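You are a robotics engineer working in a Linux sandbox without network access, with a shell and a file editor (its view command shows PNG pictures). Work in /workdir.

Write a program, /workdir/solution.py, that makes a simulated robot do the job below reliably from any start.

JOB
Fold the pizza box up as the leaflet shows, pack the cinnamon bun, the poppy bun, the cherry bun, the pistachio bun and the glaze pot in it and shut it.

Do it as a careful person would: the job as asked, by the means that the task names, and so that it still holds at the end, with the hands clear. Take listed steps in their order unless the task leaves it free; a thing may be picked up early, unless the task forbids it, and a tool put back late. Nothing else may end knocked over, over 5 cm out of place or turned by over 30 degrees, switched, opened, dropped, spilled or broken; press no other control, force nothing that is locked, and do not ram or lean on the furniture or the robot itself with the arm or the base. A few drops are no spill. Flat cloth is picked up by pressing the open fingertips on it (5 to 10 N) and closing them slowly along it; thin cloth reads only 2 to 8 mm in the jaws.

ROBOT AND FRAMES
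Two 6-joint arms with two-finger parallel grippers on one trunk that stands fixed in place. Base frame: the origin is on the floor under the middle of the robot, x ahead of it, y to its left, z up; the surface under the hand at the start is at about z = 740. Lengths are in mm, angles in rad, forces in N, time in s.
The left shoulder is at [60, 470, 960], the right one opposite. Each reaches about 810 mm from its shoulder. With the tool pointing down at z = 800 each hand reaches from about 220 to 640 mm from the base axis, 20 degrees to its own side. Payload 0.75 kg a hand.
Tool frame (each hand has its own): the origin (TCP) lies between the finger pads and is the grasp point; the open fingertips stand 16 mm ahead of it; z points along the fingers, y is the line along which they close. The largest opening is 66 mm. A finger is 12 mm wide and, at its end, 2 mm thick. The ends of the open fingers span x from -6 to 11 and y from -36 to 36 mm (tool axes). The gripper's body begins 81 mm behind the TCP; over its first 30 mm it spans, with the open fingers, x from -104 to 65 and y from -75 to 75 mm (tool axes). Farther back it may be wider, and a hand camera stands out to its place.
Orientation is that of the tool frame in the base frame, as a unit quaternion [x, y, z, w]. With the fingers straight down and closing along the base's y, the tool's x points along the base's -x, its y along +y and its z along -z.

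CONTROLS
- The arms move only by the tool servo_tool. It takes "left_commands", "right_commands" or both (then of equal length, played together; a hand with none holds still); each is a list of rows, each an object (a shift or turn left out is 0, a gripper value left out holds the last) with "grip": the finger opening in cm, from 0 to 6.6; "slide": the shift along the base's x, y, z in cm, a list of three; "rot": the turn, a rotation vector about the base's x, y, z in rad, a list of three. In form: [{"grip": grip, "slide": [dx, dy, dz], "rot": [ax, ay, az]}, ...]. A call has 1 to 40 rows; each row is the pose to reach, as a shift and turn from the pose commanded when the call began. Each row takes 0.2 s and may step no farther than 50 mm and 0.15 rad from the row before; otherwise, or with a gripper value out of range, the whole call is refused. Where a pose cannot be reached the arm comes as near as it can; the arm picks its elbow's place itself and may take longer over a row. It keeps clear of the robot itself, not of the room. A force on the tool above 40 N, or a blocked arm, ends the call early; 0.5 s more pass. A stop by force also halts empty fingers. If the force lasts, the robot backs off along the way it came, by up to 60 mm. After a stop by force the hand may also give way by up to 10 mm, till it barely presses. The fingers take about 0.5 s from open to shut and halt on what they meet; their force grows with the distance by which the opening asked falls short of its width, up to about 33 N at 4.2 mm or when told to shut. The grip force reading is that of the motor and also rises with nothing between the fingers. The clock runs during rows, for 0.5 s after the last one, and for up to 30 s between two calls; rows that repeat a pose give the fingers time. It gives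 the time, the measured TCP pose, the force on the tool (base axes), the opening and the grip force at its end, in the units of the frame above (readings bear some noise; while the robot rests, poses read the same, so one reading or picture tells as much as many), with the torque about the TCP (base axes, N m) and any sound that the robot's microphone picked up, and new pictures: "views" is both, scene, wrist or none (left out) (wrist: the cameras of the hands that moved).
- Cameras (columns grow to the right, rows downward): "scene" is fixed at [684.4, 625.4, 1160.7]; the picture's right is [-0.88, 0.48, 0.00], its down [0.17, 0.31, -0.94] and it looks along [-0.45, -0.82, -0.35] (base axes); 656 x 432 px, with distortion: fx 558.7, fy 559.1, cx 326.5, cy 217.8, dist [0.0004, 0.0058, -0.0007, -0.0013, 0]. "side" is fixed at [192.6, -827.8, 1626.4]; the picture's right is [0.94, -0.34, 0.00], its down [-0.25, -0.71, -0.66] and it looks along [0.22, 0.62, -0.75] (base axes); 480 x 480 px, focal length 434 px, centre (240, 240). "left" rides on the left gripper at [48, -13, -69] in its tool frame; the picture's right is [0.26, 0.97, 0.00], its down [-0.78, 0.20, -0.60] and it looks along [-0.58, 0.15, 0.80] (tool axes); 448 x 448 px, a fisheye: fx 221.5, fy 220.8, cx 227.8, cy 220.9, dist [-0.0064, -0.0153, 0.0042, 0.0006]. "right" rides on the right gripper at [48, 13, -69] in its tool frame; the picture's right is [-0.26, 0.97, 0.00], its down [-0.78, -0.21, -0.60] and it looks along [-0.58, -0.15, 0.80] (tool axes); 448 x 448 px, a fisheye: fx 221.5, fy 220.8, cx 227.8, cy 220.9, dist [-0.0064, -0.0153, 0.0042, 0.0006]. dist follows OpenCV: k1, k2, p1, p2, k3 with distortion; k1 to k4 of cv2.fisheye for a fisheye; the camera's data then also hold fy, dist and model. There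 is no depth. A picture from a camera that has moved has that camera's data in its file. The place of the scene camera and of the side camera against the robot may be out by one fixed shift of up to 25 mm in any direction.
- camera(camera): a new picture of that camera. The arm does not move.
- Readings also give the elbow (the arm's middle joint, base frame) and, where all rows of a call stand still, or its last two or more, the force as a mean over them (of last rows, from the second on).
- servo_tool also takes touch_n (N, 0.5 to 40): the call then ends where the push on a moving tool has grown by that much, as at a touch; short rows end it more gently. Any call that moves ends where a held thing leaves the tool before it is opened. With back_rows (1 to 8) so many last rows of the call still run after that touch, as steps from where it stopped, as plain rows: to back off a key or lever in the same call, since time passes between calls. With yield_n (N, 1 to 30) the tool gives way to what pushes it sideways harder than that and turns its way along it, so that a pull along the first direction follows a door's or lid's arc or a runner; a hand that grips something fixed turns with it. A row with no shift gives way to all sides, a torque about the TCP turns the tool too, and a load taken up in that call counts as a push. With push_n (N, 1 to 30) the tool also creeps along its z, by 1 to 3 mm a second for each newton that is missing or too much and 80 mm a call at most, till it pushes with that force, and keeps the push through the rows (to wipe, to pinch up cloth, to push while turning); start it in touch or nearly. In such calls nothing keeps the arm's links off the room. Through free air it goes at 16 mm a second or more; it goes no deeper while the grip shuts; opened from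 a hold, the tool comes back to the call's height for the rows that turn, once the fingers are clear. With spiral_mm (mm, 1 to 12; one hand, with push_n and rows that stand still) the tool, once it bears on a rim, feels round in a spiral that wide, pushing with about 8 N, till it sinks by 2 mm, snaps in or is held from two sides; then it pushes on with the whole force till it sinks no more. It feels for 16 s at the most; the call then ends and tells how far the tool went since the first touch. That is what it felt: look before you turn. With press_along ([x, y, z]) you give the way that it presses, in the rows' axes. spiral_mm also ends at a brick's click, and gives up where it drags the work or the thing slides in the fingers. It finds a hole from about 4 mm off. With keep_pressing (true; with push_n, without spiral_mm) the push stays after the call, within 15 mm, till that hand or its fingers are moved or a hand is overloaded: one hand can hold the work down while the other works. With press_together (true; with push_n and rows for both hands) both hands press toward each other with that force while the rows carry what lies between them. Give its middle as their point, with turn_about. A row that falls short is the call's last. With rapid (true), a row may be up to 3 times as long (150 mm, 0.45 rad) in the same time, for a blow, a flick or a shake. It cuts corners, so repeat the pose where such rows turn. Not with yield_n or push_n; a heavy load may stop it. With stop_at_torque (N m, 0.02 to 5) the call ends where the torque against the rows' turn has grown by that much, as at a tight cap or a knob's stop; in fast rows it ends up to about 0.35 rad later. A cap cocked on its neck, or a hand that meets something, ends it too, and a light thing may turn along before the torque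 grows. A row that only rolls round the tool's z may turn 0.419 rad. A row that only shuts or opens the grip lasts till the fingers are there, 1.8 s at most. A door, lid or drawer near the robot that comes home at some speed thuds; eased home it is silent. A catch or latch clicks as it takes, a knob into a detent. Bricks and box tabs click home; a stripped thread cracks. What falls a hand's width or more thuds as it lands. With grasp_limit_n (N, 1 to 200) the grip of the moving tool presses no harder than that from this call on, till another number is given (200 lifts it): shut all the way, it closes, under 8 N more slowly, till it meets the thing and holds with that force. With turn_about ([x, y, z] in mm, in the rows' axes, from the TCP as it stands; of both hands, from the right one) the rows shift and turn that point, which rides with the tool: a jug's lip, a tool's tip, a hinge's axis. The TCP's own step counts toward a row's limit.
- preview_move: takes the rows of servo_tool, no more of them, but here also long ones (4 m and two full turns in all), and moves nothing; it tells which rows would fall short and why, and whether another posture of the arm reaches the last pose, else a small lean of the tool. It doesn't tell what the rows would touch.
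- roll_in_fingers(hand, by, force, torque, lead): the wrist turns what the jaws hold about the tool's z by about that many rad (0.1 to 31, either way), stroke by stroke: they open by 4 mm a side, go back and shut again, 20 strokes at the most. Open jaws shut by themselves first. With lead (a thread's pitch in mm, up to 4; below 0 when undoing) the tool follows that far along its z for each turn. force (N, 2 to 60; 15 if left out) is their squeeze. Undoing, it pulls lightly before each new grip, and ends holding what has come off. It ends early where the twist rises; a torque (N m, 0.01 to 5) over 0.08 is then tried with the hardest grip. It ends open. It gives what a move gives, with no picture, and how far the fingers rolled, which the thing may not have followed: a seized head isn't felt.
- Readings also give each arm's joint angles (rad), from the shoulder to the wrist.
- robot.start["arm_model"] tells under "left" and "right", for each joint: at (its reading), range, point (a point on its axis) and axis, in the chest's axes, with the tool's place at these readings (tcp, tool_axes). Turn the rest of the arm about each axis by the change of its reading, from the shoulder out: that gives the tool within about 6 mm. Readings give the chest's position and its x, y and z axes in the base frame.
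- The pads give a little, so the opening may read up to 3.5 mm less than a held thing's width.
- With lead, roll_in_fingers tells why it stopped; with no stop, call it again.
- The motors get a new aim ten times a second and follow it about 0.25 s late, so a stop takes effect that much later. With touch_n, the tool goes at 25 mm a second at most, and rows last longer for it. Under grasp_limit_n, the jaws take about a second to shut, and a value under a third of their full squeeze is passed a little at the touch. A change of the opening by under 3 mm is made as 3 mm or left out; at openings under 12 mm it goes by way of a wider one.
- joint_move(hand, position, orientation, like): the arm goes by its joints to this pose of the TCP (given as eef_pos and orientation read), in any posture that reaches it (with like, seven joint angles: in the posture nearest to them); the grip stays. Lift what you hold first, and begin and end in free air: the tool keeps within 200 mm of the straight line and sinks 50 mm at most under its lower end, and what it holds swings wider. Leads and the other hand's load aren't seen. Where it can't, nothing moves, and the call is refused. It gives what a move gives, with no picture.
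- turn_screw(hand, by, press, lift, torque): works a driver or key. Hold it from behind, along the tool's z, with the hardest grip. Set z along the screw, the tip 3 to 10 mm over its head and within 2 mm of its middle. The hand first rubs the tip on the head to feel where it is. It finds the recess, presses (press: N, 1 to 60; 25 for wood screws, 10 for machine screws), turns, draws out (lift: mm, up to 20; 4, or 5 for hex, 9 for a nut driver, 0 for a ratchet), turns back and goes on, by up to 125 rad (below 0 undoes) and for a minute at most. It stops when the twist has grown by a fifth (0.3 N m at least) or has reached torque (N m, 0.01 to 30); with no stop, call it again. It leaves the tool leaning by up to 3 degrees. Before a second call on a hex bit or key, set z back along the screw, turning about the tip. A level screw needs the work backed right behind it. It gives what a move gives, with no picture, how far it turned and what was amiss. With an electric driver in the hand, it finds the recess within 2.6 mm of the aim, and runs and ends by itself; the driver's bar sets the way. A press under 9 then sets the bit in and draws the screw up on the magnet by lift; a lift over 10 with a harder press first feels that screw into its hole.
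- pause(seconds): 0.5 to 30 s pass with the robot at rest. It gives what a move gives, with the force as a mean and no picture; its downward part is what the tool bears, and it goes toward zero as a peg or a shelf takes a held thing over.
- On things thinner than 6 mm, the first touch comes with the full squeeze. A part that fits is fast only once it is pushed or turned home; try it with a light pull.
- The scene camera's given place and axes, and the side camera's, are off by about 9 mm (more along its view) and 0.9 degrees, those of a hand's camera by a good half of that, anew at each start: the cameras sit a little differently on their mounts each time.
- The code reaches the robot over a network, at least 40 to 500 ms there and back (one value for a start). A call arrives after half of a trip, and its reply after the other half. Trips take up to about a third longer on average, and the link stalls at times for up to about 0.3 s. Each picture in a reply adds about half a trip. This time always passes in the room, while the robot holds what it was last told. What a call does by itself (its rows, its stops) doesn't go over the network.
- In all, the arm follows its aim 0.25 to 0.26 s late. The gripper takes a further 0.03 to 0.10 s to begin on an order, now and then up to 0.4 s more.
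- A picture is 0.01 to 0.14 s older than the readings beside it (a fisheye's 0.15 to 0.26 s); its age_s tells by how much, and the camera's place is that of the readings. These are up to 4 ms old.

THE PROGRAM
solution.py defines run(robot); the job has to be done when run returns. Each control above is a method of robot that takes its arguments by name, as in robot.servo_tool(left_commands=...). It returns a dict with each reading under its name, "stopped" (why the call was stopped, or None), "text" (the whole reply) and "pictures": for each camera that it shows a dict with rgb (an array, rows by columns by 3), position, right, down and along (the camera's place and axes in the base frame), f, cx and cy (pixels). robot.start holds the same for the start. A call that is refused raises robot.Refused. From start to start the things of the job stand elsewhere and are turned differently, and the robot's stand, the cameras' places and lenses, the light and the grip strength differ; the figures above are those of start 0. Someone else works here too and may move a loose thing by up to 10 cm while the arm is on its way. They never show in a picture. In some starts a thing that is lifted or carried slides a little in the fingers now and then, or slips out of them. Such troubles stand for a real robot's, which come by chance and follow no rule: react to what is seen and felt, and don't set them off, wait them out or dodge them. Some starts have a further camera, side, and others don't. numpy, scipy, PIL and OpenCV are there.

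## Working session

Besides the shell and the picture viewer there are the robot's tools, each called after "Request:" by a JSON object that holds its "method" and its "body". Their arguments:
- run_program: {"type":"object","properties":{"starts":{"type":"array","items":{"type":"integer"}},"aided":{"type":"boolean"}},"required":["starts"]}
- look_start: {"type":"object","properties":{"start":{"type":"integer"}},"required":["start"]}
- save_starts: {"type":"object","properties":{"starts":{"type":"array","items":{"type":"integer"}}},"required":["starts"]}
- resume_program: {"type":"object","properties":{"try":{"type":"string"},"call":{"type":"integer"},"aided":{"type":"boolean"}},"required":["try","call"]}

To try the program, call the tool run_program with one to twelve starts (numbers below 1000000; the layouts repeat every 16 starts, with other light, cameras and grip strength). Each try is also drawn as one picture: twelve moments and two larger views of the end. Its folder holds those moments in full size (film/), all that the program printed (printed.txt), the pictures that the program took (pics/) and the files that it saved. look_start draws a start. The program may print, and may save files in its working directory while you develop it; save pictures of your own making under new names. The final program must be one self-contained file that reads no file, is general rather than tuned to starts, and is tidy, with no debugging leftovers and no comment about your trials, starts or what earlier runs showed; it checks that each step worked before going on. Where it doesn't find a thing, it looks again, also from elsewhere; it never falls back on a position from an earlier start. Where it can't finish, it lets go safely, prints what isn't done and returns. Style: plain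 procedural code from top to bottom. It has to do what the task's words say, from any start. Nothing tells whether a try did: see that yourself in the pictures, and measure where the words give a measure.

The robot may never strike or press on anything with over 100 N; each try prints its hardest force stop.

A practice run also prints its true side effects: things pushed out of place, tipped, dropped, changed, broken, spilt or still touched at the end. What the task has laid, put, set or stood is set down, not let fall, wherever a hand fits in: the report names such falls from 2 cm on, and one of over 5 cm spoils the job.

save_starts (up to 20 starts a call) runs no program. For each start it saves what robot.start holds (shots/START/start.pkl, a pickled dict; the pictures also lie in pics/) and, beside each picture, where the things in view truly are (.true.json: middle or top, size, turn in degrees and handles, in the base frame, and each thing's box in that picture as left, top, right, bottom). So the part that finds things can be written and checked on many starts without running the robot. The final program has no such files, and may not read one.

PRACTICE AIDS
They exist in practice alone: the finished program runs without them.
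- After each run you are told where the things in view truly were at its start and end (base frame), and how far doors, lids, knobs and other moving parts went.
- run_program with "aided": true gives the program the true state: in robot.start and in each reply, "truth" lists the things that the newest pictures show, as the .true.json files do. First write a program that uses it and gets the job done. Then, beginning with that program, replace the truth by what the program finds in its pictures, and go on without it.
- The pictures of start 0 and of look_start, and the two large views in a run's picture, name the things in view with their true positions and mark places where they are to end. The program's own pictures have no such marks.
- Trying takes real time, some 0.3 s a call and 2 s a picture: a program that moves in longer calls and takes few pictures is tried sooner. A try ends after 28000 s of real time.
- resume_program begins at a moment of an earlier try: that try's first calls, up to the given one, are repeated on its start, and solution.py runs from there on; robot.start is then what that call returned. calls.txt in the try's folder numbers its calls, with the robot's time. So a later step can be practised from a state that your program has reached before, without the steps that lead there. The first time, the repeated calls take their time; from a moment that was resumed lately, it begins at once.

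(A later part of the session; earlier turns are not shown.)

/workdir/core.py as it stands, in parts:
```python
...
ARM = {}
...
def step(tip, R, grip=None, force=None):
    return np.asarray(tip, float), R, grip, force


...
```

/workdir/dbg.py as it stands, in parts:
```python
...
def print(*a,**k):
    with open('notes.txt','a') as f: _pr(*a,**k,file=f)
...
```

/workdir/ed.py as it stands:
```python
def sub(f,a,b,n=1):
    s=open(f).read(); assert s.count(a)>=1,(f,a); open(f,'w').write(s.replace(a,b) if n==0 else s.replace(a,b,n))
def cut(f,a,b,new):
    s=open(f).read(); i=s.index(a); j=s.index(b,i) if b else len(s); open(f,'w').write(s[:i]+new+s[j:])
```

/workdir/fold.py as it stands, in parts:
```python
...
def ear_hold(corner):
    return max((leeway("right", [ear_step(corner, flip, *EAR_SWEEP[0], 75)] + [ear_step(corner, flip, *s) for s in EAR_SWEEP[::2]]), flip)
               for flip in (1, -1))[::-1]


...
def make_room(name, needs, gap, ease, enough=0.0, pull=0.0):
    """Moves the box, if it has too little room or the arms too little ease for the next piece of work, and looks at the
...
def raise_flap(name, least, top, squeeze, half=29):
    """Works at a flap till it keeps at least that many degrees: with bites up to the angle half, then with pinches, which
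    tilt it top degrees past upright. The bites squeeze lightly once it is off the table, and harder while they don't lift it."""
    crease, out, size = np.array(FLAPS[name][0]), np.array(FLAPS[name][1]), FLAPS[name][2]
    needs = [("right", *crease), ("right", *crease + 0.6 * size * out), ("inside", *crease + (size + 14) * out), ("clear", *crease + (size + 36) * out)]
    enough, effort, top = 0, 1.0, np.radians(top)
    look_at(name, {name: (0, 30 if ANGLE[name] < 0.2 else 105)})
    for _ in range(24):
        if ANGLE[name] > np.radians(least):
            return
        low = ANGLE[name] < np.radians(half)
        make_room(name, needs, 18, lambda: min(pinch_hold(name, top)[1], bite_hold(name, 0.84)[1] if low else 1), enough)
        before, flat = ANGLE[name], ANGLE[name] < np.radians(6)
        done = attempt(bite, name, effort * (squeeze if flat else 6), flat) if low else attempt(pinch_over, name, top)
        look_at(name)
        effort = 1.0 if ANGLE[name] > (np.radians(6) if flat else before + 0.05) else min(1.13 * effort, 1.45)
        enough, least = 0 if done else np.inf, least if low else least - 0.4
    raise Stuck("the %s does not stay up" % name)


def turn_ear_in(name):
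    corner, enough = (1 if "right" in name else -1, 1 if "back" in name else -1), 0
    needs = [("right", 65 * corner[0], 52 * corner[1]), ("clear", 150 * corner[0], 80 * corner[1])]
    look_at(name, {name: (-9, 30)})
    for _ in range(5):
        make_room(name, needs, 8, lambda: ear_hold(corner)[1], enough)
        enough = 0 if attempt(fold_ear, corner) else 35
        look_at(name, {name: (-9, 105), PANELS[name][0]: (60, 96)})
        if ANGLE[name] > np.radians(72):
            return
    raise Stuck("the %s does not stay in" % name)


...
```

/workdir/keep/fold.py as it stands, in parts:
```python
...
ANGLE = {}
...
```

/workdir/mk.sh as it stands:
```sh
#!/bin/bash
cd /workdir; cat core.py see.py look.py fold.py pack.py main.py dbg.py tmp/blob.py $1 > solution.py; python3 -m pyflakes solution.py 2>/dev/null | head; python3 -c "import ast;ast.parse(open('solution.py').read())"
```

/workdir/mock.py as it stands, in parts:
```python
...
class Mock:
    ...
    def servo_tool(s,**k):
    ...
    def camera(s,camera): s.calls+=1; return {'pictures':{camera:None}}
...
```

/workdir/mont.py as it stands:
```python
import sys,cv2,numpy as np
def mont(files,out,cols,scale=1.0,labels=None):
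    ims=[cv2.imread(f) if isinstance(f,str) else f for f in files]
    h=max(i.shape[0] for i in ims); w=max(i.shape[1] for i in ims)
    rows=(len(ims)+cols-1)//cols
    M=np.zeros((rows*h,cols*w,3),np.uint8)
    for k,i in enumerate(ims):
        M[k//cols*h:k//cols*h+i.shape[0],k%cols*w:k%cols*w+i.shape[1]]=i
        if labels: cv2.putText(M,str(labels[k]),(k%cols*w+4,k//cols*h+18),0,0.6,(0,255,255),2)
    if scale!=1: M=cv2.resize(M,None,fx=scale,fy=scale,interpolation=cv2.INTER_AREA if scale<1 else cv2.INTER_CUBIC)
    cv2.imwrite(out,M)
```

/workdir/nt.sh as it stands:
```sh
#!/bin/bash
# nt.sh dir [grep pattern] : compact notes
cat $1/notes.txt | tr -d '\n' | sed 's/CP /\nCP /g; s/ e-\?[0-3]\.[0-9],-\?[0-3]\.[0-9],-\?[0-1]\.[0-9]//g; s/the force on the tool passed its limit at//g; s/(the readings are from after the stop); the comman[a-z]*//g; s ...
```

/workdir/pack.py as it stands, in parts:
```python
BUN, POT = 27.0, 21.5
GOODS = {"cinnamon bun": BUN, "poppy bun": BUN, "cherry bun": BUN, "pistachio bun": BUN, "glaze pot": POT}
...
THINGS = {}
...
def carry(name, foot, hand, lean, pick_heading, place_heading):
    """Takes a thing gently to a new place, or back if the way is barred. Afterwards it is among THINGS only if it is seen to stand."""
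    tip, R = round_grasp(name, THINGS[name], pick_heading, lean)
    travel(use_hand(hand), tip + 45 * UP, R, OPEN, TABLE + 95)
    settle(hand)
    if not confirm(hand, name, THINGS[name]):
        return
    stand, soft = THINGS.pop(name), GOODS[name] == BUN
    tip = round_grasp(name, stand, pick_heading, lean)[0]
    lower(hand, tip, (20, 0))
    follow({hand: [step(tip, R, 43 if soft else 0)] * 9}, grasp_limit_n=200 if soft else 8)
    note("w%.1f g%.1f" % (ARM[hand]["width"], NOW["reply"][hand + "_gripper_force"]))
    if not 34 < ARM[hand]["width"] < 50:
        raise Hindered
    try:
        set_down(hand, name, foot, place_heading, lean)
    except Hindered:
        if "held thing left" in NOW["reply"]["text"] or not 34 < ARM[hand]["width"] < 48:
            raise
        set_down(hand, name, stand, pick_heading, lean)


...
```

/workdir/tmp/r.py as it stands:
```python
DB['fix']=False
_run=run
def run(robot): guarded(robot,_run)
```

```bash
cd /workdir && sed -n '804,819p;824,843p;1026,1044p' runs/104_start2004/calls.txt | awk '{d=$2-p; p=$2; printf "%s:%.1f%s ", $1,d,substr($4,1,1)}'; echo; grep -c . runs/104_start2004/printed.txt; cat runs/10[04]_start*/printed.txt | head
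```

```text
804:1886.1c 805:1.4s 806:1.2s 807:1.1s 808:3.0s 809:8.3s 810:1.6s 811:1.2s 812:1.1s 813:1.2s 814:1.3s 815:1.7s 816:1.8s 817:1.4s 818:1.3p 819:0.2c 824:7.3c 825:1.5s 826:1.1s 827:1.1s 828:2.8s 829:5.3s 830:1.2s 831:1.2s 832:1.1s 833:1.6s 834:1.1s 835:1.2s 836:1.1s 837:1.2s 838:1.3s 839:1.8s 840:1.5s 841:1.2s 842:1.3p 843:0.2c 1026:365.1c 1027:1.4s 1028:1.2s 1029:1.1s 1030:1.1s 1031:1.2s 1032:3.7s 1033:4.1s 1034:1.2s 1035:1.1s 1036:1.1s 1037:1.6s 1038:1.2s 1039:1.3s 1040:1.8s 1041:1.5s 1042:1.4s 1043:1.3p 1044:0.3c 
0
Stopped: not to be found: glaze pot. Not done: packing the buns and the pot, shutting the box.
Stopped: the lid does not stay shut. Not done: shutting the box.
```

```bash
cd /workdir && cat > solution.py <<'E'
from scipy.spatial.transform import Rotation
import numpy as np
def run(robot):
    def show(o):
        print([(t['name'][:4], t['centre'], t.get('top_z')) for t in o['truth'] if 'pist' in t['name']], o.get('left_eef_pos'), o.get('left_grip_width'), o.get('left_gripper_force'))
    s=robot.start
    print(s['left_eef_pos'], np.round(Rotation.from_quat(s['left_orientation']).as_matrix(),2).tolist(), s['left_grip_width'], s['left_gripper_force'])
    for c in ('scene','left'): show(robot.camera(camera=c))
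    show(robot.servo_tool(left_commands=[{'slide':[0,0,1.5*i]} for i in (1,2,3,4,4)],views='both'))
    show(robot.servo_tool(left_commands=[{'slide':[0,0,0]}]*10,views='both'))
E
```

```text
(no output)
```

Request:
{"method": "resume_program", "body": {"try": "104_start2004", "call": 879, "aided": true}}

```text
start 2004: the program ran to its end; ended at 2012 s after 4 calls; force stops 0; side effects: bun pistachio tipped; picture: runs/107_start2004/film.png
truly, at the start (base frame, mm): pizza box middle [489.0, -118.0, 741.0], turned -175.0 degrees; cinnamon bun middle [387.0, 153.0, 762.0]; pizza box inside top [489.0, -120.0, 743.0], turned -175.0 degrees; poppy bun middle [383.0, 243.0, 762.0]; cherry bun middle [477.0, 157.0, 762.0]; pistachio bun middle [472.0, 246.0, 762.0]; glaze pot middle [567.0, 161.0, 764.0], turned -87.0 degrees; pizza box right side middle [371.0, -127.0, 741.0], turned to 0.0 degrees (shut 90.0, open 0.0); pizza box right front ear middle [362.0, -5.0, 741.0], turned to -0.0 degrees (shut 90.0, open 0.0); pizza box front wall middle [479.0, 5.0, 741.0], turned to -0.0 degrees (shut 90.0, open 0.0); pizza box wall top middle [477.0, 35.0, 741.0], turned to -0.0 degrees (shut 90.0, open 0.0); pizza box right back ear middle [381.0, -250.0, 741.0], turned to 0.0 degrees (shut 90.0, open 0.0); dark serving board middle [475.0, 202.0, 745.0], turned -87.0 degrees; pizza box inner wall middle [475.0, 64.0, 741.0], turned to 0.0 degrees (shut 90.0, open 0.0); pizza box back wall middle [499.0, -241.0, 741.0], turned to -0.0 degrees (shut 90.0, open 0.0); pizza box left side middle [607.0, -109.0, 741.0], turned to 0.0 degrees (shut 90.0, open 0.0)
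truly, at the end (base frame, mm): pizza box middle [337.0, -4.0, 742.0], turned 178.0 degrees; cinnamon bun middle [295.0, -42.0, 755.0]; pizza box inside top [336.0, -6.0, 743.0], turned 178.0 degrees; poppy bun middle [377.0, -50.0, 755.0]; cherry bun middle [379.0, 36.0, 755.0]; pistachio bun middle [486.0, 238.0, 776.0]; glaze pot middle [567.0, 161.0, 764.0], turned -87.0 degrees; dark serving board middle [475.0, 202.0, 745.0], turned -87.0 degrees; pizza box left front ear middle [403.0, 87.0, 769.0], turned to 89.6 degrees (shut 90.0, open 0.0); pizza box wall top middle [340.0, 89.0, 795.0], turned to 80.0 degrees (shut 90.0, open 0.0); pizza box front wall middle [340.0, 93.0, 768.0], turned to 89.5 degrees (shut 90.0, open 0.0); pizza box inner wall middle [340.0, 85.0, 770.0], turned to 99.1 degrees (shut 90.0, open 0.0); pizza box lid flap middle [325.0, -339.0, 763.0], turned to 83.6 degrees (shut 90.0, open 0.0); pizza box left side middle [429.0, -7.0, 768.0], turned to 88.7 degrees (shut 90.0, open 0.0); pizza box right front ear middle [277.0, 91.0, 769.0], turned to 89.6 degrees (shut 90.0, open 0.0); dark trug handle middle [725.0, 440.0, 748.0], turned -90.0 degrees
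truly, parts that move: pizza box right side turns from 90 (shut) to 0 (open) degrees: 0 at the start, 0 to 139.7 on the way, 88.7 at the end; pizza box right front ear turns from 90 (shut) to 0 (open) degrees: -0 at the start, -7.4 to 145.2 on the way, 89.6 at the end; pizza box front wall turns from 90 (shut) to 0 (open) degrees: -0 at the start, -0.2 to 91.4 on the way, 89.5 at the end; pizza box wall top turns from 90 (shut) to 0 (open) degrees: -0 at the start, -0 to 96.3 on the way, 80 at the end; pizza box right back ear turns from 90 (shut) to 0 (open) degrees: 0 at the start, -7.6 to 144.1 on the way, 83.7 at the end; pizza box inner wall turns from 90 (shut) to 0 (open) degrees: 0 at the start, -4 to 109.2 on the way, 99.1 at the end; pizza box back wall turns from 90 (shut) to 0 (open) degrees: -0 at the start, -1 to 0.5 on the way, -0.1 at the end; pizza box left side turns from 90 (shut) to 0 (open) degrees: 0 at the start, 0 to 141.3 on the way, 88.7 at the end
[480.8, 237.8, 779.2] [[-0.83, 0.55, -0.08], [0.55, 0.84, 0.06], [0.1, 0.01, -0.99]] 43.0 0.1
[('pist', [473.0, 247.0, 762.0], 779.0)] None None None
[('pist', [473.0, 247.0, 762.0], 779.0)] None None None
[('pist', [476.0, 246.0, 820.0], 836.0)] [483.5, 237.1, 838.0] 43.0 0.2
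[('pist', [486.0, 238.0, 776.0], 803.0)] [484.1, 236.4, 839.3] 43.0 0.0
```

```bash
cd /workdir && ls runs/107_start2004/pics/*.png && python3 -c "
from mont import mont
import glob
f=sorted(glob.glob('runs/107_start2004/pics/*left.png'))
mont(f,'tmp/a.png',3,1.0,[x.split('/')[-1][:9] for x in f])"; for d in runs/0[789]*/ ; do [ -f $d/notes.txt ] && grep -q "CP pack" $d/notes.txt && tr -d '\n' < $d/notes.txt | sed 's/.*CP pack//; s/CP close.*//' | grep -o -E "w4[0-9.]* g[0-9.]* (SHORT[^]]*\] )?\((-?0\.[0-3])[^)]*\)|w4[0-9.]* g[0-9.]* SHORT[^]]*\]" | sed "s|^|$(basename $d) |" | cut -c1-150; done; ls -d runs/0[789]*/ | wc -l
```

```text
runs/107_start2004/pics/945_scene.png
runs/107_start2004/pics/946_left.png
runs/107_start2004/pics/947_left.png
runs/107_start2004/pics/947_scene.png
runs/107_start2004/pics/948_left.png
runs/107_start2004/pics/948_scene.png
070_start19 w46.1 g0.4 (0.39 1.2,0.6)
077_start106 w46.0 g0.4 SHORT ['right hand out of reach, approached as far as the arm can: row 7 (row 7: joint 6 at its end (1 is at the shoulder); sh
077_start110 w41.5 g8.1 SHORT ['right hand out of reach, approached as far as the arm can: row 7 (row 7: joint 6 at its end (1 is at the shoulder); sh
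080_start132 w46.1 g0.3 (0.06 6.4,-4.2)
080_start132 w46.1 g0.5 (0.04 6.0,-6.5)
080_start132 w46.1 g0.4 (0.04 3.3,-6.5)
099_start199 w43.2 g0.1 (0.30 -4.0,10.4)
099_start199 w41.8 g7.6 SHORT ['stopped in row 9 (left hand): the held thing left the tool; the commanded pose is now the measured one']
76
```

View /workdir/tmp/a.png

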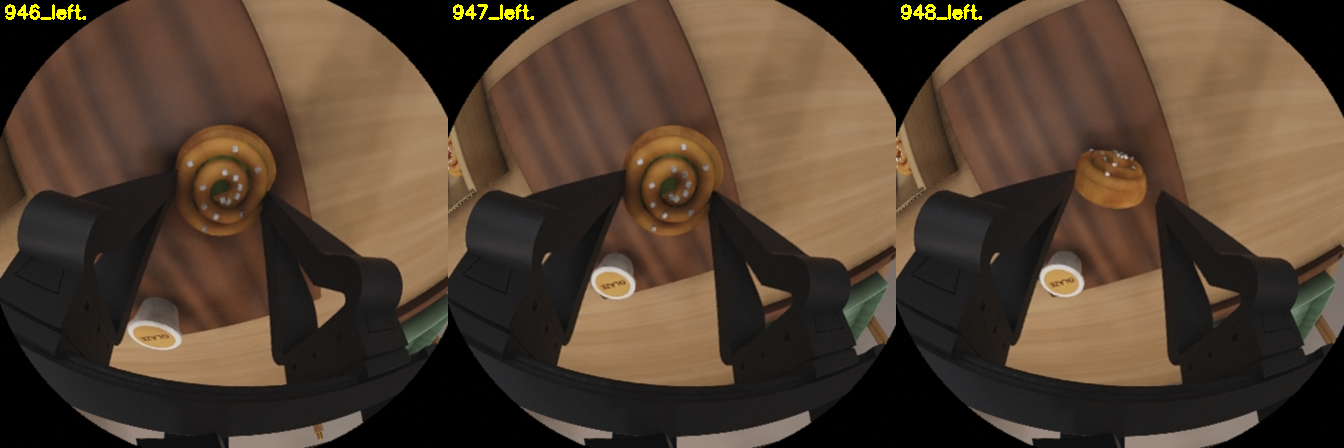

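```bash
cd /workdir && cat > solution.py <<'E'
import numpy as np
def run(robot):
    def show(o):
        print([(t['centre'], t.get('top_z'), np.round([np.linalg.norm(np.subtract(t['corners'][i],t['corners'][i+2])) for i in (0,1)]).tolist()) for t in o['truth'] if 'pist' in t['name']], o.get('left_eef_pos'), o.get('left_grip_width'), o.get('left_gripper_force'))
    show(robot.servo_tool(left_commands=[{'grip':3.4}]*4,views='wrist'))
    show(robot.servo_tool(left_commands=[{'slide':[0,0,1.5*i]} for i in (1,2,3,4,4)],views='wrist'))
    show(robot.servo_tool(left_commands=[{'slide':[0,0,0]}]*10,views='wrist'))
    show(robot.servo_tool(left_commands=[{'slide':[-i,-i,0]} for i in (1,2,3,4,5,4,3,2,1,0)]*3,views='wrist'))
    show(robot.servo_tool(left_commands=[{'slide':[0,0,-1.45*i]} for i in (1,2,3,4,4)],views='wrist'))
    show(robot.servo_tool(left_commands=[{'grip':6.1}]*4+[{'slide':[0,0,1.5*i]} for i in (1,2,3,4,4)],views='wrist'))
E
```

```text
(no output)
```

Request:
{"method": "resume_program", "body": {"try": "104_start2004", "call": 879, "aided": true}}

```text
start 2004: the program ran to its end; ended at 2025 s after 6 calls; force stops 0; side effects: none; picture: runs/108_start2004/film.png
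truly, at the start (base frame, mm): pizza box middle [489.0, -118.0, 741.0], turned -175.0 degrees; cinnamon bun middle [387.0, 153.0, 762.0]; pizza box inside top [489.0, -120.0, 743.0], turned -175.0 degrees; poppy bun middle [383.0, 243.0, 762.0]; cherry bun middle [477.0, 157.0, 762.0]; pistachio bun middle [472.0, 246.0, 762.0]; glaze pot middle [567.0, 161.0, 764.0], turned -87.0 degrees; pizza box right side middle [371.0, -127.0, 741.0], turned to 0.0 degrees (shut 90.0, open 0.0); pizza box right front ear middle [362.0, -5.0, 741.0], turned to -0.0 degrees (shut 90.0, open 0.0); pizza box front wall middle [479.0, 5.0, 741.0], turned to -0.0 degrees (shut 90.0, open 0.0); pizza box wall top middle [477.0, 35.0, 741.0], turned to -0.0 degrees (shut 90.0, open 0.0); pizza box right back ear middle [381.0, -250.0, 741.0], turned to 0.0 degrees (shut 90.0, open 0.0); dark serving board middle [475.0, 202.0, 745.0], turned -87.0 degrees; pizza box inner wall middle [475.0, 64.0, 741.0], turned to 0.0 degrees (shut 90.0, open 0.0); pizza box back wall middle [499.0, -241.0, 741.0], turned to -0.0 degrees (shut 90.0, open 0.0); pizza box left side middle [607.0, -109.0, 741.0], turned to 0.0 degrees (shut 90.0, open 0.0)
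truly, at the end (base frame, mm): pizza box middle [337.0, -4.0, 742.0], turned 178.0 degrees; cinnamon bun middle [295.0, -42.0, 755.0]; pizza box inside top [336.0, -6.0, 743.0], turned 178.0 degrees; poppy bun middle [377.0, -50.0, 755.0]; cherry bun middle [379.0, 36.0, 755.0]; pistachio bun middle [484.0, 239.0, 762.0]; glaze pot middle [567.0, 161.0, 764.0], turned -87.0 degrees; dark serving board middle [475.0, 202.0, 745.0], turned -87.0 degrees; pizza box wall top middle [340.0, 89.0, 795.0], turned to 80.0 degrees (shut 90.0, open 0.0); pizza box front wall middle [340.0, 93.0, 768.0], turned to 89.5 degrees (shut 90.0, open 0.0); pizza box inner wall middle [340.0, 85.0, 770.0], turned to 99.1 degrees (shut 90.0, open 0.0); pizza box lid flap middle [325.0, -339.0, 763.0], turned to 83.6 degrees (shut 90.0, open 0.0); pizza box left side middle [429.0, -7.0, 768.0], turned to 88.7 degrees (shut 90.0, open 0.0); pizza box left lid wing middle [416.0, -252.0, 762.0], turned to 86.1 degrees (shut 90.0, open 0.0); dark trug handle middle [725.0, 440.0, 748.0], turned -90.0 degrees; pizza box lid middle [328.0, -245.0, 741.0], turned to 0.1 degrees (shut 90.0, open 0.0)
truly, parts that move: pizza box right side turns from 90 (shut) to 0 (open) degrees: 0 at the start, 0 to 0 on the way, 0 at the end; pizza box right front ear turns from 90 (shut) to 0 (open) degrees: -0 at the start, -0 to -0 on the way, -0 at the end; pizza box front wall turns from 90 (shut) to 0 (open) degrees: -0 at the start, -0 to 89.5 on the way, 89.5 at the end; pizza box wall top turns from 90 (shut) to 0 (open) degrees: -0 at the start, -0 to 80 on the way, 80 at the end; pizza box right back ear turns from 90 (shut) to 0 (open) degrees: 0 at the start, 0 to 0 on the way, 0 at the end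; pizza box inner wall turns from 90 (shut) to 0 (open) degrees: 0 at the start, 0 to 99.1 on the way, 99.1 at the end; pizza box back wall turns from 90 (shut) to 0 (open) degrees: -0 at the start, -0 to -0 on the way, -0 at the end; pizza box left side turns from 90 (shut) to 0 (open) degrees: 0 at the start, 0 to 88.7 on the way, 88.7 at the end
[([474.0, 247.0, 762.0], 779.0, [53.0, 55.0])] [481.2, 238.1, 779.6] 33.4 0.6
[([476.0, 246.0, 819.0], 835.0, [53.0, 54.0])] [483.4, 237.0, 837.2] 33.4 0.6
[([477.0, 246.0, 819.0], 836.0, [54.0, 54.0])] [483.8, 236.5, 838.6] 33.4 0.5
[([480.0, 242.0, 834.0], 851.0, [52.0, 54.0])] [485.3, 233.1, 854.9] 33.4 0.1
[([482.0, 242.0, 780.0], 797.0, [52.0, 53.0])] [487.0, 232.2, 800.8] 33.4 0.0
[([484.0, 239.0, 762.0], 778.0, [54.0, 54.0])] [482.7, 236.2, 837.2] 61.4 0.0
```

```bash
cd /workdir && python3 - <<'E'
from ed import *
sub('fold.py','''    for _ in range(5):
        make_room(name, needs, 8, lambda: ear_hold(corner)[1], enough)''','''    for least in (81, 80.5, 80, 78, 75, 72):  # an ear that stands farther out bars the wall that rises under it
        make_room(name, needs, 8, lambda: ear_hold(corner)[1], enough)''')
sub('fold.py','''        if ANGLE[name] > np.radians(72):
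            return''','''        if ANGLE[name] > np.radians(least):
            return''')
sub('pack.py','''    stand, soft = THINGS.pop(name), GOODS[name] == BUN
''','''    stand, (grip, limit, held) = THINGS.pop(name), (33, 200, 34) if GOODS[name] == BUN else (0, 8, 42)  # a bun yields to under 1 N
''')
sub('pack.py','''[step(tip, R, 43 if soft else 0)] * 9}, grasp_limit_n=200 if soft else 8)''','''[step(tip, R, grip)] * 9}, grasp_limit_n=limit)''')
sub('pack.py','''    if not 34 < ARM[hand]["width"] < 50:''','''    if abs(ARM[hand]["width"] - held) > 7:''')
sub('pack.py','''or not 34 < ARM[hand]["width"] < 48:''','''or abs(ARM[hand]["width"] - held) > 7:''')
E
for d in runs/09[79]*; do tr -d '\n' < $d/notes.txt | grep -o -E "\|(l|r)fe [0-9]+\([0-9]+\)" | tr '\n' ' '; done; ./mk.sh tmp/r.py && python3 mock.py 078_start103 | tail -3
```

```text
|rfe 84(84) |lfe 87(85) |rfe 87(85) |lfe 86(84) |rfe 90(87) |lfe 86(85) |rfe 87(85) |lfe 86(84) |rfe 88(86) |lfe 85(84) |rfe 87(86) |lfe 86(84) |rfe 86(86) |lfe 83(82) |rfe 87(85) |lfe 85(84) |rfe 88(86) |lfe 85(84) |rfe 87(85) |lfe 85(84) |rfe 87(86) |lfe 85(84) |rfe 85(85) |lfe 85(84) |2 rs0 |2 rs18 |2 rs36 |2 rs87 |2 ls0 |2 ls18 |2 ls36 |2 ls87 |2 rfe0 |2 rfe80 rs87 |2 rfe80 rs87 |2 rfe80 rs87 |2 lfe0 |2 lfe80 ls87 |2 lfe80 ls87 |2 lfe80 ls87 |2 lbe0 |2 lbe80 ls87 |2 lbe80 ls87 |2 lbe80 ls87 |2 rbe0 |2 rbe80 rs87 |2 rbe80 rs87 |2 rbe80 rs87 |2 wt0 |2 wt18 |2 wt36 |2 wt40 |2 wt60 [room -89,-1.00>16 to 354,-138 y180] |2 [room 16,0.11] |2 |2 fw90 |2 f0 |2 f18 |2 f36 |2 f87 |2 rw0 [room -44,-0.33>44 to 438,-378 y180] |2 |2 rw18 |2 rw36 |2 rw87 |2 lw0 [room 36,-0.10>40 to 384,-420 y192] |2 |2 lw18 |2 lw36 |2 lw87 |2 f87 [room 41,-1.00>4 to 330,-78 y180] |2 [room 4,0.12] [cin r 0.099 l0.30] [pop l 0.048 l0.42] [che l 0.061 l0.42]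 [pis l 0.094 l0.00] [gla l 0.109 l-0.30] |2 |2 |2 bw21 l0 |2 l90 
END layout 7 calls 845 t 1617 cpu 28 box [330. -78. 740.] 180
```

Request:
{"method": "run_program", "body": {"starts": [2015,3007,3010,3012], "aided": true}}

```text
start 2015: the program ran to its end; ended at 2398 s after 1067 calls; force stops 0; side effects: none; picture: runs/109_start2015/film.png
truly, at the start (base frame, mm): pizza box middle [439.0, -218.0, 741.0], turned 167.0 degrees; cinnamon bun middle [348.0, 98.0, 762.0]; pizza box inside top [438.0, -220.0, 743.0], turned 167.0 degrees; poppy bun middle [345.0, 188.0, 762.0]; cherry bun middle [439.0, 102.0, 762.0]; pistachio bun middle [435.0, 191.0, 762.0]; glaze pot middle [528.0, 106.0, 764.0], turned -88.0 degrees; pizza box right side middle [324.0, -191.0, 741.0], turned to 0.0 degrees (shut 90.0, open 0.0); pizza box right front ear middle [352.0, -72.0, 741.0], turned to -0.0 degrees (shut 90.0, open 0.0); pizza box front wall middle [467.0, -99.0, 741.0], turned to -0.0 degrees (shut 90.0, open 0.0); pizza box right back ear middle [295.0, -310.0, 741.0], turned to 0.0 degrees (shut 90.0, open 0.0); dark serving board middle [436.0, 147.0, 745.0], turned -88.0 degrees; pizza box wall top middle [474.0, -69.0, 741.0], turned to -0.0 degrees (shut 90.0, open 0.0); pizza box inner wall middle [481.0, -41.0, 741.0], turned to 0.0 degrees (shut 90.0, open 0.0); pizza box back wall middle [410.0, -338.0, 741.0], turned to -0.0 degrees (shut 90.0, open 0.0); pizza box left side middle [554.0, -246.0, 741.0], turned to 0.0 degrees (shut 90.0, open 0.0)
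truly, at the end (base frame, mm): pizza box middle [326.0, -63.0, 741.0], turned 180.0 degrees; cinnamon bun middle [285.0, -105.0, 755.0]; pizza box inside top [326.0, -65.0, 743.0], turned 180.0 degrees; poppy bun middle [367.0, -108.0, 755.0]; cherry bun middle [368.0, -18.0, 755.0]; pistachio bun middle [284.0, -18.0, 755.0]; glaze pot middle [326.0, -60.0, 757.0], turned 157.0 degrees; dark serving board middle [436.0, 147.0, 745.0], turned -88.0 degrees; pizza box back wall middle [325.0, -160.0, 768.0], turned to 90.4 degrees (shut 90.0, open 0.0); pizza box left back ear middle [388.0, -157.0, 768.0], turned to 90.0 degrees (shut 90.0, open 0.0); pizza box right back ear middle [263.0, -156.0, 768.0], turned to 90.0 degrees (shut 90.0, open 0.0); pizza box wall top middle [326.0, 30.0, 795.0], turned to 81.3 degrees (shut 90.0, open 0.0); pizza box front wall middle [327.0, 34.0, 768.0], turned to 89.5 degrees (shut 90.0, open 0.0); pizza box inner wall middle [326.0, 27.0, 769.0], turned to 97.8 degrees (shut 90.0, open 0.0); pizza box left front ear middle [389.0, 30.0, 768.0], turned to 89.6 degrees (shut 90.0, open 0.0); pizza box right front ear middle [264.0, 31.0, 768.0], turned to 89.6 degrees (shut 90.0, open 0.0)
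truly, parts that move: pizza box right side turns from 90 (shut) to 0 (open) degrees: 0 at the start, 0 to 140.8 on the way, 89.5 at the end; pizza box right front ear turns from 90 (shut) to 0 (open) degrees: -0 at the start, -9.7 to 144.5 on the way, 89.6 at the end; pizza box front wall turns from 90 (shut) to 0 (open) degrees: -0 at the start, -0.2 to 90.6 on the way, 89.5 at the end; pizza box right back ear turns from 90 (shut) to 0 (open) degrees: 0 at the start, -10 to 146.3 on the way, 90 at the end; pizza box wall top turns from 90 (shut) to 0 (open) degrees: -0 at the start, -0 to 98.3 on the way, 81.3 at the end; pizza box inner wall turns from 90 (shut) to 0 (open) degrees: 0 at the start, -3.7 to 107.4 on the way, 97.8 at the end; pizza box back wall turns from 90 (shut) to 0 (open) degrees: -0 at the start, -0.6 to 90.4 on the way, 90.4 at the end; pizza box left side turns from 90 (shut) to 0 (open) degrees: 0 at the start, 0 to 141.3 on the way, 89.5 at the end

start 3007: the program ran to its end; ended at 2859 s after 1247 calls; force stops 6, the hardest at 40 N; side effects: none; picture: runs/109_start3007/film.png
truly, at the start (base frame, mm): pizza box middle [439.0, -218.0, 741.0], turned 167.0 degrees; cinnamon bun middle [348.0, 98.0, 762.0]; pizza box inside top [438.0, -220.0, 743.0], turned 167.0 degrees; poppy bun middle [345.0, 188.0, 762.0]; cherry bun middle [439.0, 102.0, 762.0]; pistachio bun middle [435.0, 191.0, 762.0]; glaze pot middle [528.0, 106.0, 764.0], turned -88.0 degrees; pizza box right side middle [324.0, -191.0, 741.0], turned to 0.0 degrees (shut 90.0, open 0.0); pizza box front wall middle [467.0, -99.0, 741.0], turned to -0.0 degrees (shut 90.0, open 0.0); pizza box back wall middle [410.0, -338.0, 741.0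], turned to -0.0 degrees (shut 90.0, open 0.0); dark serving board middle [436.0, 147.0, 745.0], turned -88.0 degrees; pizza box right front ear middle [352.0, -72.0, 741.0], turned to -0.0 degrees (shut 90.0, open 0.0); pizza box right back ear middle [295.0, -310.0, 741.0], turned to 0.0 degrees (shut 90.0, open 0.0); pizza box wall top middle [474.0, -69.0, 741.0], turned to -0.0 degrees (shut 90.0, open 0.0); pizza box left side middle [554.0, -246.0, 741.0], turned to 0.0 degrees (shut 90.0, open 0.0); pizza box inner wall middle [481.0, -41.0, 741.0], turned to 0.0 degrees (shut 90.0, open 0.0)
truly, at the end (base frame, mm): pizza box middle [336.0, -36.0, 747.0], turned -180.0 degrees; cinnamon bun middle [293.0, -75.0, 758.0]; pizza box inside top [336.0, -38.0, 748.0], turned -180.0 degrees; poppy bun middle [380.0, -75.0, 758.0]; cherry bun middle [377.0, 11.0, 762.0]; pistachio bun middle [291.0, 11.0, 762.0]; glaze pot middle [339.0, -42.0, 762.0], turned -59.0 degrees; dark serving board middle [437.0, 150.0, 745.0], turned -89.0 degrees; pizza box wall top middle [335.0, 55.0, 805.0], turned to 80.0 degrees (shut 90.0, open 0.0); pizza box front wall middle [335.0, 59.0, 778.0], turned to 89.6 degrees (shut 90.0, open 0.0); pizza box inner wall middle [335.0, 52.0, 779.0], turned to 99.1 degrees (shut 90.0, open 0.0); pizza box left front ear middle [398.0, 56.0, 778.0], turned to 89.6 degrees (shut 90.0, open 0.0); pizza box right front ear middle [273.0, 56.0, 778.0], turned to 89.6 degrees (shut 90.0, open 0.0); pizza box back wall middle [336.0, -133.0, 768.0], turned to 90.4 degrees (shut 90.0, open 0.0); pizza box lid flap middle [335.0, 49.0, 775.0], turned to 88.7 degrees (shut 90.0, open 0.0); pizza box right back ear middle [274.0, -131.0, 768.0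], turned to 90.0 degrees (shut 90.0, open 0.0)
truly, parts that move: pizza box right side turns from 90 (shut) to 0 (open) degrees: 0 at the start, 0 to 140.6 on the way, 89.5 at the end; pizza box front wall turns from 90 (shut) to 0 (open) degrees: -0 at the start, -0.1 to 91.3 on the way, 89.6 at the end; pizza box back wall turns from 90 (shut) to 0 (open) degrees: -0 at the start, -0.7 to 90.4 on the way, 90.4 at the end; pizza box right front ear turns from 90 (shut) to 0 (open) degrees: -0 at the start, -9.4 to 144 on the way, 89.6 at the end; pizza box right back ear turns from 90 (shut) to 0 (open) degrees: 0 at the start, -9.7 to 145.3 on the way, 90 at the end; pizza box wall top turns from 90 (shut) to 0 (open) degrees: -0 at the start, -0.1 to 96.5 on the way, 80 at the end; pizza box left side turns from 90 (shut) to 0 (open) degrees: 0 at the start, 0 to 141.2 on the way, 89.5 at the end; pizza box inner wall turns from 90 (shut) to 0 (open) degrees: 0 at the start, -3.6 to 109.1 on the way, 99.1 at the end

start 3010: the program ran to its end; ended at 1962 s after 914 calls; force stops 0; side effects: none; picture: runs/109_start3010/film.png
truly, at the start (base frame, mm): pizza box middle [433.0, -201.0, 741.0], turned 170.0 degrees; cinnamon bun middle [394.0, 164.0, 762.0]; pizza box inside top [433.0, -203.0, 743.0], turned 170.0 degrees; poppy bun middle [398.0, 254.0, 762.0]; cherry bun middle [484.0, 160.0, 762.0]; pistachio bun middle [488.0, 249.0, 762.0]; glaze pot middle [574.0, 156.0, 764.0], turned -93.0 degrees; dark serving board middle [486.0, 205.0, 745.0], turned -93.0 degrees; pizza box right front ear middle [338.0, -60.0, 741.0], turned to -0.0 degrees (shut 90.0, open 0.0); pizza box right side middle [317.0, -181.0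, 741.0], turned to 0.0 degrees (shut 90.0, open 0.0); pizza box front wall middle [454.0, -80.0, 741.0], turned to -0.0 degrees (shut 90.0, open 0.0); pizza box wall top middle [460.0, -50.0, 741.0], turned to -0.0 degrees (shut 90.0, open 0.0); pizza box inner wall middle [465.0, -21.0, 741.0], turned to -0.0 degrees (shut 90.0, open 0.0); dark trug handle middle [725.0, 490.0, 748.0], turned -90.0 degrees; pizza box right back ear middle [296.0, -302.0, 741.0], turned to 0.0 degrees (shut 90.0, open 0.0); pizza box left front ear middle [571.0, -101.0, 741.0], turned to -0.0 degrees (shut 90.0, open 0.0)
truly, at the end (base frame, mm): pizza box middle [334.0, 2.0, 741.0], turned -179.0 degrees; cinnamon bun middle [295.0, -41.0, 755.0]; pizza box inside top [334.0, 1.0, 743.0], turned -179.0 degrees; poppy bun middle [376.0, -40.0, 755.0]; cherry bun middle [377.0, 39.0, 755.0]; pistachio bun middle [292.0, 45.0, 755.0]; glaze pot middle [339.0, 2.0, 757.0], turned 118.0 degrees; dark serving board middle [486.0, 205.0, 745.0], turned -93.0 degrees; pizza box wall top middle [333.0, 96.0, 795.0], turned to 81.1 degrees (shut 90.0, open 0.0); pizza box front wall middle [333.0, 99.0, 768.0], turned to 89.5 degrees (shut 90.0, open 0.0); pizza box inner wall middle [333.0, 92.0, 769.0], turned to 98.0 degrees (shut 90.0, open 0.0); pizza box left front ear middle [395.0, 96.0, 768.0], turned to 89.6 degrees (shut 90.0, open 0.0); pizza box right front ear middle [270.0, 95.0, 768.0], turned to 89.6 degrees (shut 90.0, open 0.0); pizza box lid flap middle [333.0, 89.0, 766.0], turned to 88.7 degrees (shut 90.0, open 0.0); pizza box back wall middle [335.0, -94.0, 768.0], turned to 90.4 degrees (shut 90.0, open 0.0); pizza box lid middle [334.0, -2.0, 791.0], turned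 to 91.6 degrees (shut 90.0, open 0.0)
truly, parts that move: pizza box right front ear turns from 90 (shut) to 0 (open) degrees: -0 at the start, -9.2 to 145.4 on the way, 89.6 at the end; pizza box right side turns from 90 (shut) to 0 (open) degrees: 0 at the start, 0 to 140.5 on the way, 89.5 at the end; pizza box front wall turns from 90 (shut) to 0 (open) degrees: -0 at the start, -0.2 to 91.4 on the way, 89.5 at the end; pizza box wall top turns from 90 (shut) to 0 (open) degrees: -0 at the start, -0.1 to 96.6 on the way, 81.1 at the end; pizza box inner wall turns from 90 (shut) to 0 (open) degrees: -0 at the start, -3.5 to 102.6 on the way, 98 at the end; pizza box right back ear turns from 90 (shut) to 0 (open) degrees: 0 at the start, -9.4 to 146 on the way, 90 at the end; pizza box left front ear turns from 90 (shut) to 0 (open) degrees: -0 at the start, -10.1 to 143.5 on the way, 89.6 at the end; pizza box back wall turns from 90 (shut) to 0 (open) degrees: -0 at the start, -0.3 to 90.4 on the way, 90.4 at the end

start 3012: the program ran to its end; ended at 2275 s after 980 calls; force stops 0; side effects: none; picture: runs/109_start3012/film.png
truly, at the start (base frame, mm): pizza box middle [489.0, -118.0, 741.0], turned -175.0 degrees; cinnamon bun middle [387.0, 153.0, 762.0]; pizza box inside top [489.0, -120.0, 743.0], turned -175.0 degrees; poppy bun middle [383.0, 243.0, 762.0]; cherry bun middle [477.0, 157.0, 762.0]; pistachio bun middle [472.0, 247.0, 762.0]; glaze pot middle [567.0, 161.0, 764.0], turned -87.0 degrees; pizza box right front ear middle [362.0, -5.0, 741.0], turned to -0.0 degrees (shut 90.0, open 0.0); pizza box right side middle [372.0, -127.0, 741.0], turned to 0.0 degrees (shut 90.0, open 0.0); pizza box front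 wall middle [479.0, 5.0, 741.0], turned to -0.0 degrees (shut 90.0, open 0.0); pizza box wall top middle [477.0, 35.0, 741.0], turned to -0.0 degrees (shut 90.0, open 0.0); dark serving board middle [474.0, 202.0, 745.0], turned -87.0 degrees; pizza box inner wall middle [475.0, 64.0, 741.0], turned to 0.0 degrees (shut 90.0, open 0.0); pizza box right back ear middle [381.0, -249.0, 741.0], turned to 0.0 degrees (shut 90.0, open 0.0); pizza box back wall middle [499.0, -241.0, 741.0], turned to -0.0 degrees (shut 90.0, open 0.0); pizza box left front ear middle [597.0, 14.0, 741.0], turned to -0.0 degrees (shut 90.0, open 0.0)
truly, at the end (base frame, mm): pizza box middle [335.0, -9.0, 741.0], turned 179.0 degrees; cinnamon bun middle [292.0, -47.0, 755.0]; pizza box inside top [335.0, -11.0, 743.0], turned 179.0 degrees; poppy bun middle [374.0, -50.0, 755.0]; cherry bun middle [377.0, 31.0, 755.0]; pistachio bun middle [295.0, 37.0, 755.0]; glaze pot middle [339.0, -6.0, 757.0], turned -57.0 degrees; dark serving board middle [474.0, 202.0, 745.0], turned -87.0 degrees; pizza box wall top middle [337.0, 85.0, 795.0], turned to 80.1 degrees (shut 90.0, open 0.0); pizza box front wall middle [337.0, 88.0, 768.0], turned to 89.6 degrees (shut 90.0, open 0.0); pizza box inner wall middle [337.0, 81.0, 770.0], turned to 99.0 degrees (shut 90.0, open 0.0); pizza box left front ear middle [399.0, 83.0, 768.0], turned to 89.6 degrees (shut 90.0, open 0.0); pizza box right front ear middle [274.0, 86.0, 768.0], turned to 89.6 degrees (shut 90.0, open 0.0); pizza box lid flap middle [337.0, 78.0, 766.0], turned to 88.7 degrees (shut 90.0, open 0.0); pizza box back wall middle [333.0, -105.0, 768.0], turned to 90.4 degrees (shut 90.0, open 0.0); pizza box left back ear middle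 [395.0, -103.0, 768.0], turned to 90.0 degrees (shut 90.0, open 0.0)
truly, parts that move: pizza box right front ear turns from 90 (shut) to 0 (open) degrees: -0 at the start, -9.6 to 144.1 on the way, 89.6 at the end; pizza box right side turns from 90 (shut) to 0 (open) degrees: 0 at the start, 0 to 140.7 on the way, 89.5 at the end; pizza box front wall turns from 90 (shut) to 0 (open) degrees: -0 at the start, -0.1 to 90.8 on the way, 89.6 at the end; pizza box wall top turns from 90 (shut) to 0 (open) degrees: -0 at the start, -0 to 97.8 on the way, 80.1 at the end; pizza box inner wall turns from 90 (shut) to 0 (open) degrees: 0 at the start, -2.9 to 109 on the way, 99 at the end; pizza box right back ear turns from 90 (shut) to 0 (open) degrees: 0 at the start, -9.9 to 145.2 on the way, 90 at the end; pizza box back wall turns from 90 (shut) to 0 (open) degrees: -0 at the start, -0.4 to 90.4 on the way, 90.4 at the end; pizza box left front ear turns from 90 (shut) to 0 (open) degrees: -0 at the start, -11.5 to 141.6 on the way, 89.6 at the end
```

```bash
cd /workdir && ./nt.sh runs/109_start3007 | cut -c1-2600; echo; for s in 2015 3010 3012; do ./nt.sh runs/109_start$s "CP (pack|close_box)" | cut -c1-900; done
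```

```text
CAL gauge [4.5 2.3] 0.4 
CP raise_sides call 56 t=138 box 443,-215 y167 |rs 1(0) u5 u1 g-0.2 g0.4 c-2 t-9/-7=2 |rs 2(2) u5 u-1 g-0.1 g0.6 c-3 t-3/-6=41 |rs 21(19) c-0 t1/-2=86 |rs 49(48) r2.2=88 o=141 |rs 85(83) |ls -0(1) g0.4 c-1 t-9/-7=1 |ls 0(1) g0.8 c-1 t-10/-7=11 |ls 10(11) c-0 t-3/-3=52 |ls 27(27) c-1 t-0/-0=88 |ls 49(49) r2.2=89 o=141 |ls 82(83) 
CP turn_ears_in call 223 t=562 box 428,-217 y167 |rfe -1(-1) 19 19 19 18 18 18 e144/83 |rfe 86(85) rs 82(82) |lfe -3(-1) 22 21 21 19 18 18 e144/84 |lfe 86(85) ls 82(82) |lbe -2(-1) 16 17 16 20 24 26 e143/84 |lbe 83(85) ls 82(82) |rbe 2(-1) 17 15 19 20 20 19 e145/83 |rbe 84(86) rs 83(82) 
CP roll_front call 325 t=771 box 427,-220 y167 |wt 0(-0) [room -1,-1.00>44 to 372,-264 y180] | g0.4 c-1 t-6/-5=7/-1 |wt 6(6) g0.3 c-1 t-7/-5=10/-1 |wt 9(10) c-0 t-1/-2=49/13 |wt 24(24) c1 t0/-0=70/12 |wt 38(40) r4.2=72/10 |wt 39(41) r2.2=79/10 o=94/10 |wt 55(56) 
CP roll call 443 t=1076 box 371,-314 y180 [room -121,-1.00>28 to 372,-144 y168] | CAL | w2.2-0/57/0 67/37/-4 36/53/0 F-1:44/53/0 F5:65/53/0 F6:86/53/0 F-5:86/52/0 F5:87/56/1 F2:89/58/4 F7:91/61/9 F11:91/59/32 F3:87/82/48 ~ F0:88/95/52 ~ F2:90/96/63 w20.7 g12:89/96/65 w19.9 g19:89/93/68 w19.6 g19:89/91/70 w19.3 g18:89/90/72 w19.0 g18:89/89/74 w18.8 g17:89/88/75 S w19.0 z22.6 F16 89/88/75 [] w18.5 g7:89/88/76 w17.4 g12:89/85/80 w16.5 g21:89/83/83 w16.2 g21:89/82/85 w16.0 g20:89/82/85 w15.7 g20:89/81/86 S w16.0 z23.7 F22 89/80/87 [] ~ w14.3 g16:89/76/93 w14.3 g7:89/76/94 w14.0 g12:89/75/96 w12.3 g21:89/72/100 w10.9 g20:90/70/105 w9.5 g13:90/70/109 S w9.8 z22.0 F19 90/70/109 [] |fw 94(90) wt 49(70) iw 114(109) f83/7 CAL | f89/2 w17.9 g5:90/70/98 ~ w13.2 g1:90/70/109 w10.4 g1:90/70/109 w8.7 g11:90/71/109 S w9.0 z19.2 F14 90/80/100 ['click, click'] |fw 91(90) 
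CP raise_lid_flaps call 644 t=1554 box 374,-152 y168 |f 2(0) u7 u-0 g0.0 g0.5 c0 t-7/-10=41 |f 20(20) c-1 t-3/-1=101 |f 58(58) r2.0=90 o=144 |f 86(85) |rw 5(0) [room -69,-0.52>44 to 438,-96 y180] | u10 SHORT ['stopped in row 2 (right hand):  40 N '] |rw 2(0) [room 42,0.12] u8 SHORT ['stopped in row 2 (right hand):  40 N '] |rw 2(0) [room 42,0.12] u8 u8 SHORT ['stopped in row 2 (right hand):  40 N '] |rw 3(0) [room 42,0.12] u9 u4 SHORT ['stopped in row 2 (right hand):  40 N '] |rw 2(0) [room 42,0.12] u6 u6 SHORT ['stopped in row 2 (right hand):  40 N '] |rw 2(0) [room 42,0.12] u7 u4 SHORT ['stopped in row 2 (right hand):  40 N '] |rw 2(0) [room 42,0.12] u5 u2 u-0 g-0.0 g0.9 c-0 t-9/-10=16 |rw 18(16) c-1 t3/-2=86 |rw 48(48) r2.2=88 o=146 |rw 87(86) |lw 2(0) g0.3 c-0 t-12/-10=6 |lw 7(6) c-1 t-6/-5=6 |lw 7(6) c-0 t-6/-5=18 |lw 20(18) c2 t5/-1=88 |lw 50(50) f101/2 r2.2=88 o=144 |lw 86(85) |f 84(84) [room 37,0.12>6 to 336,-60 y180] | f83/7 [room 5,0.12] 
CP pack call 982 t=2330 box 337,-58 y180 {0.94 }gla:0,-3,-0  [cin l 0.106 l0.42] . w33.3 g1.2 .  [pop l 0.107 l-0.42] . w33.6 g1.1 .  [che l 0.091 l0.00] . w33.6 g0.9 .  [pis l 0.116 l0.15] . w33.6 g1.2 .  [gla l 0.113 l-0.15] (-0.28 0.8,2.3)gla:8,-77,-0 | f103/2  [gla l 0.081 l-0.30] . w39.5 g8.4 . | f100/2 <0.71>che:0,0,0 <0.69>cin:1,-1,-0 <0.64>pis:0,1,-0 <0.68>pop:-1,-0,0 <0.97>gla:-0,-0,-0 
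CP close_box call 1193 t=2719 box 336,-61 y180 | lift:0/10/84/86/83 |bw 20(0) l 1(-2) f106/2 118:0/27/84/86/84 L2 L3 L2 L1 L1 L5:0/60/84/87/87 L3 L2:0/81/103/88/88 out:0/86/93/88/88 press:0/92/89/88/88 off:0/92/89/88/88 sight [  5.   6.   8.   5. -16.] |l 90(92) 
CP end call 1246 t=2855 box 339,-32 y181 

CP pack call 764 t=1800 box 329,-69 y180  [cin r 0.104 l0.42] . w31.5 g1.1 .  [pop l 0.085 l-0.42] . w32.1 g1.1 .  [che l 0.061 l0.42] . w31.2 g0.5 .  [pis l 0.094 l0.00] . w31.2 g1.2 .  [gla l 0.113 l-0.15] . w42.3 g6.3 SHORT ['stopped in row 5 (left hand): the held thing left the tool; the commanded pose is now the measured one'] | f94/2  [gla l 0.104 l0.15] . w42.3 g6.8 . | f94/2 <0.59>che:1,1,0 <0.65>cin:0,0,0 <0.67>pop:-0,0,-0 <0.60>pis:1,1,0 <0.97>gla:1,-0,-0 
CP close_box call 1007 t=2248 box 329,-68 y181 | f97/2 lift:0/9/83/86/83 |bw 21(0) l 1(-1) f104/2 118:0/28/83/86/84 L2 L2 L2 L2 L1 L3:0/63/92/87/87 L2 L2:0/81/105/88/88 out:0/82/95/88/88 press:0/92/89/88/88 off:0/92/89/88/88 sight [ 13.   7.   6.   7. -11.] |l 92(92) 
CP pack call 699 t=1564 box 330,-1 y180  [cin l 0.111 l0.15] . w33.3 g1.3 .  [pop l 0.111 l-0.30] . w31.9 g0.9 .  [che l 0.113 l0.15] . w31.4 g1.0 .  [pis l 0.116 l0.15] . w31.4 g1.1 .  [gla l 0.103 l-0.15] . w42.0 g7.3 . | f96/2 <0.66>cin:-0,-1,-0 <0.63>pop:0,-1,0 <0.68>che:0,-0,0 <0.65>pis:-0,-0,0 <0.95>gla:-0,-1,-0 
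CP close_box call 857 t=1822 box 329,-2 y180 | lift:0/8/84/86/84 |bw 21(0) l 0(-2) f105/2 118:0/27/84/86/85 L3 L3 L2 L2 L4 L3:0/61/84/87/87 L4 L3:0/80/103/88/88 out:0/82/95/88/88 press:0/92/89/88/88 off:0/92/89/88/88 sight [  5.   4.   7.   7. -10.] |l 90(92) 
CP pack call 762 t=1843 box 326,-5 y179  [cin l 0.112 l0.15] . w31.7 g0.7 .  [pop l 0.111 l-0.30] . w33.1 g1.0 .  [che l 0.113 l0.15] . w31.7 g1.2 .  [pis l 0.116 l0.15] . w33.1 g0.9 .  [gla l 0.103 l-0.15] . w38.8 g7.6 . | f97/2 <0.66>cin:1,-1,0 <0.63>pop:1,0,0 <0.64>che:2,1,-0 <0.66>pis:2,-0,0 <0.95>gla:1,0,0 
CP close_box call 920 t=2128 box 326,-9 y179 | lift:0/10/84/86/84 |bw 22(0) l 0(-1) 118:0/28/84/86/85 L1 L3 L1 L3 L2 L3:0/63/91/87/87 L3 L4:0/81/107/88/88 out:0/83/95/88/88 press:0/92/89/88/88 off:0/92/89/88/88 sight [  6.   6.   6.   2. -13.] |l 93(92) e1.3,5.9,0.0 
```

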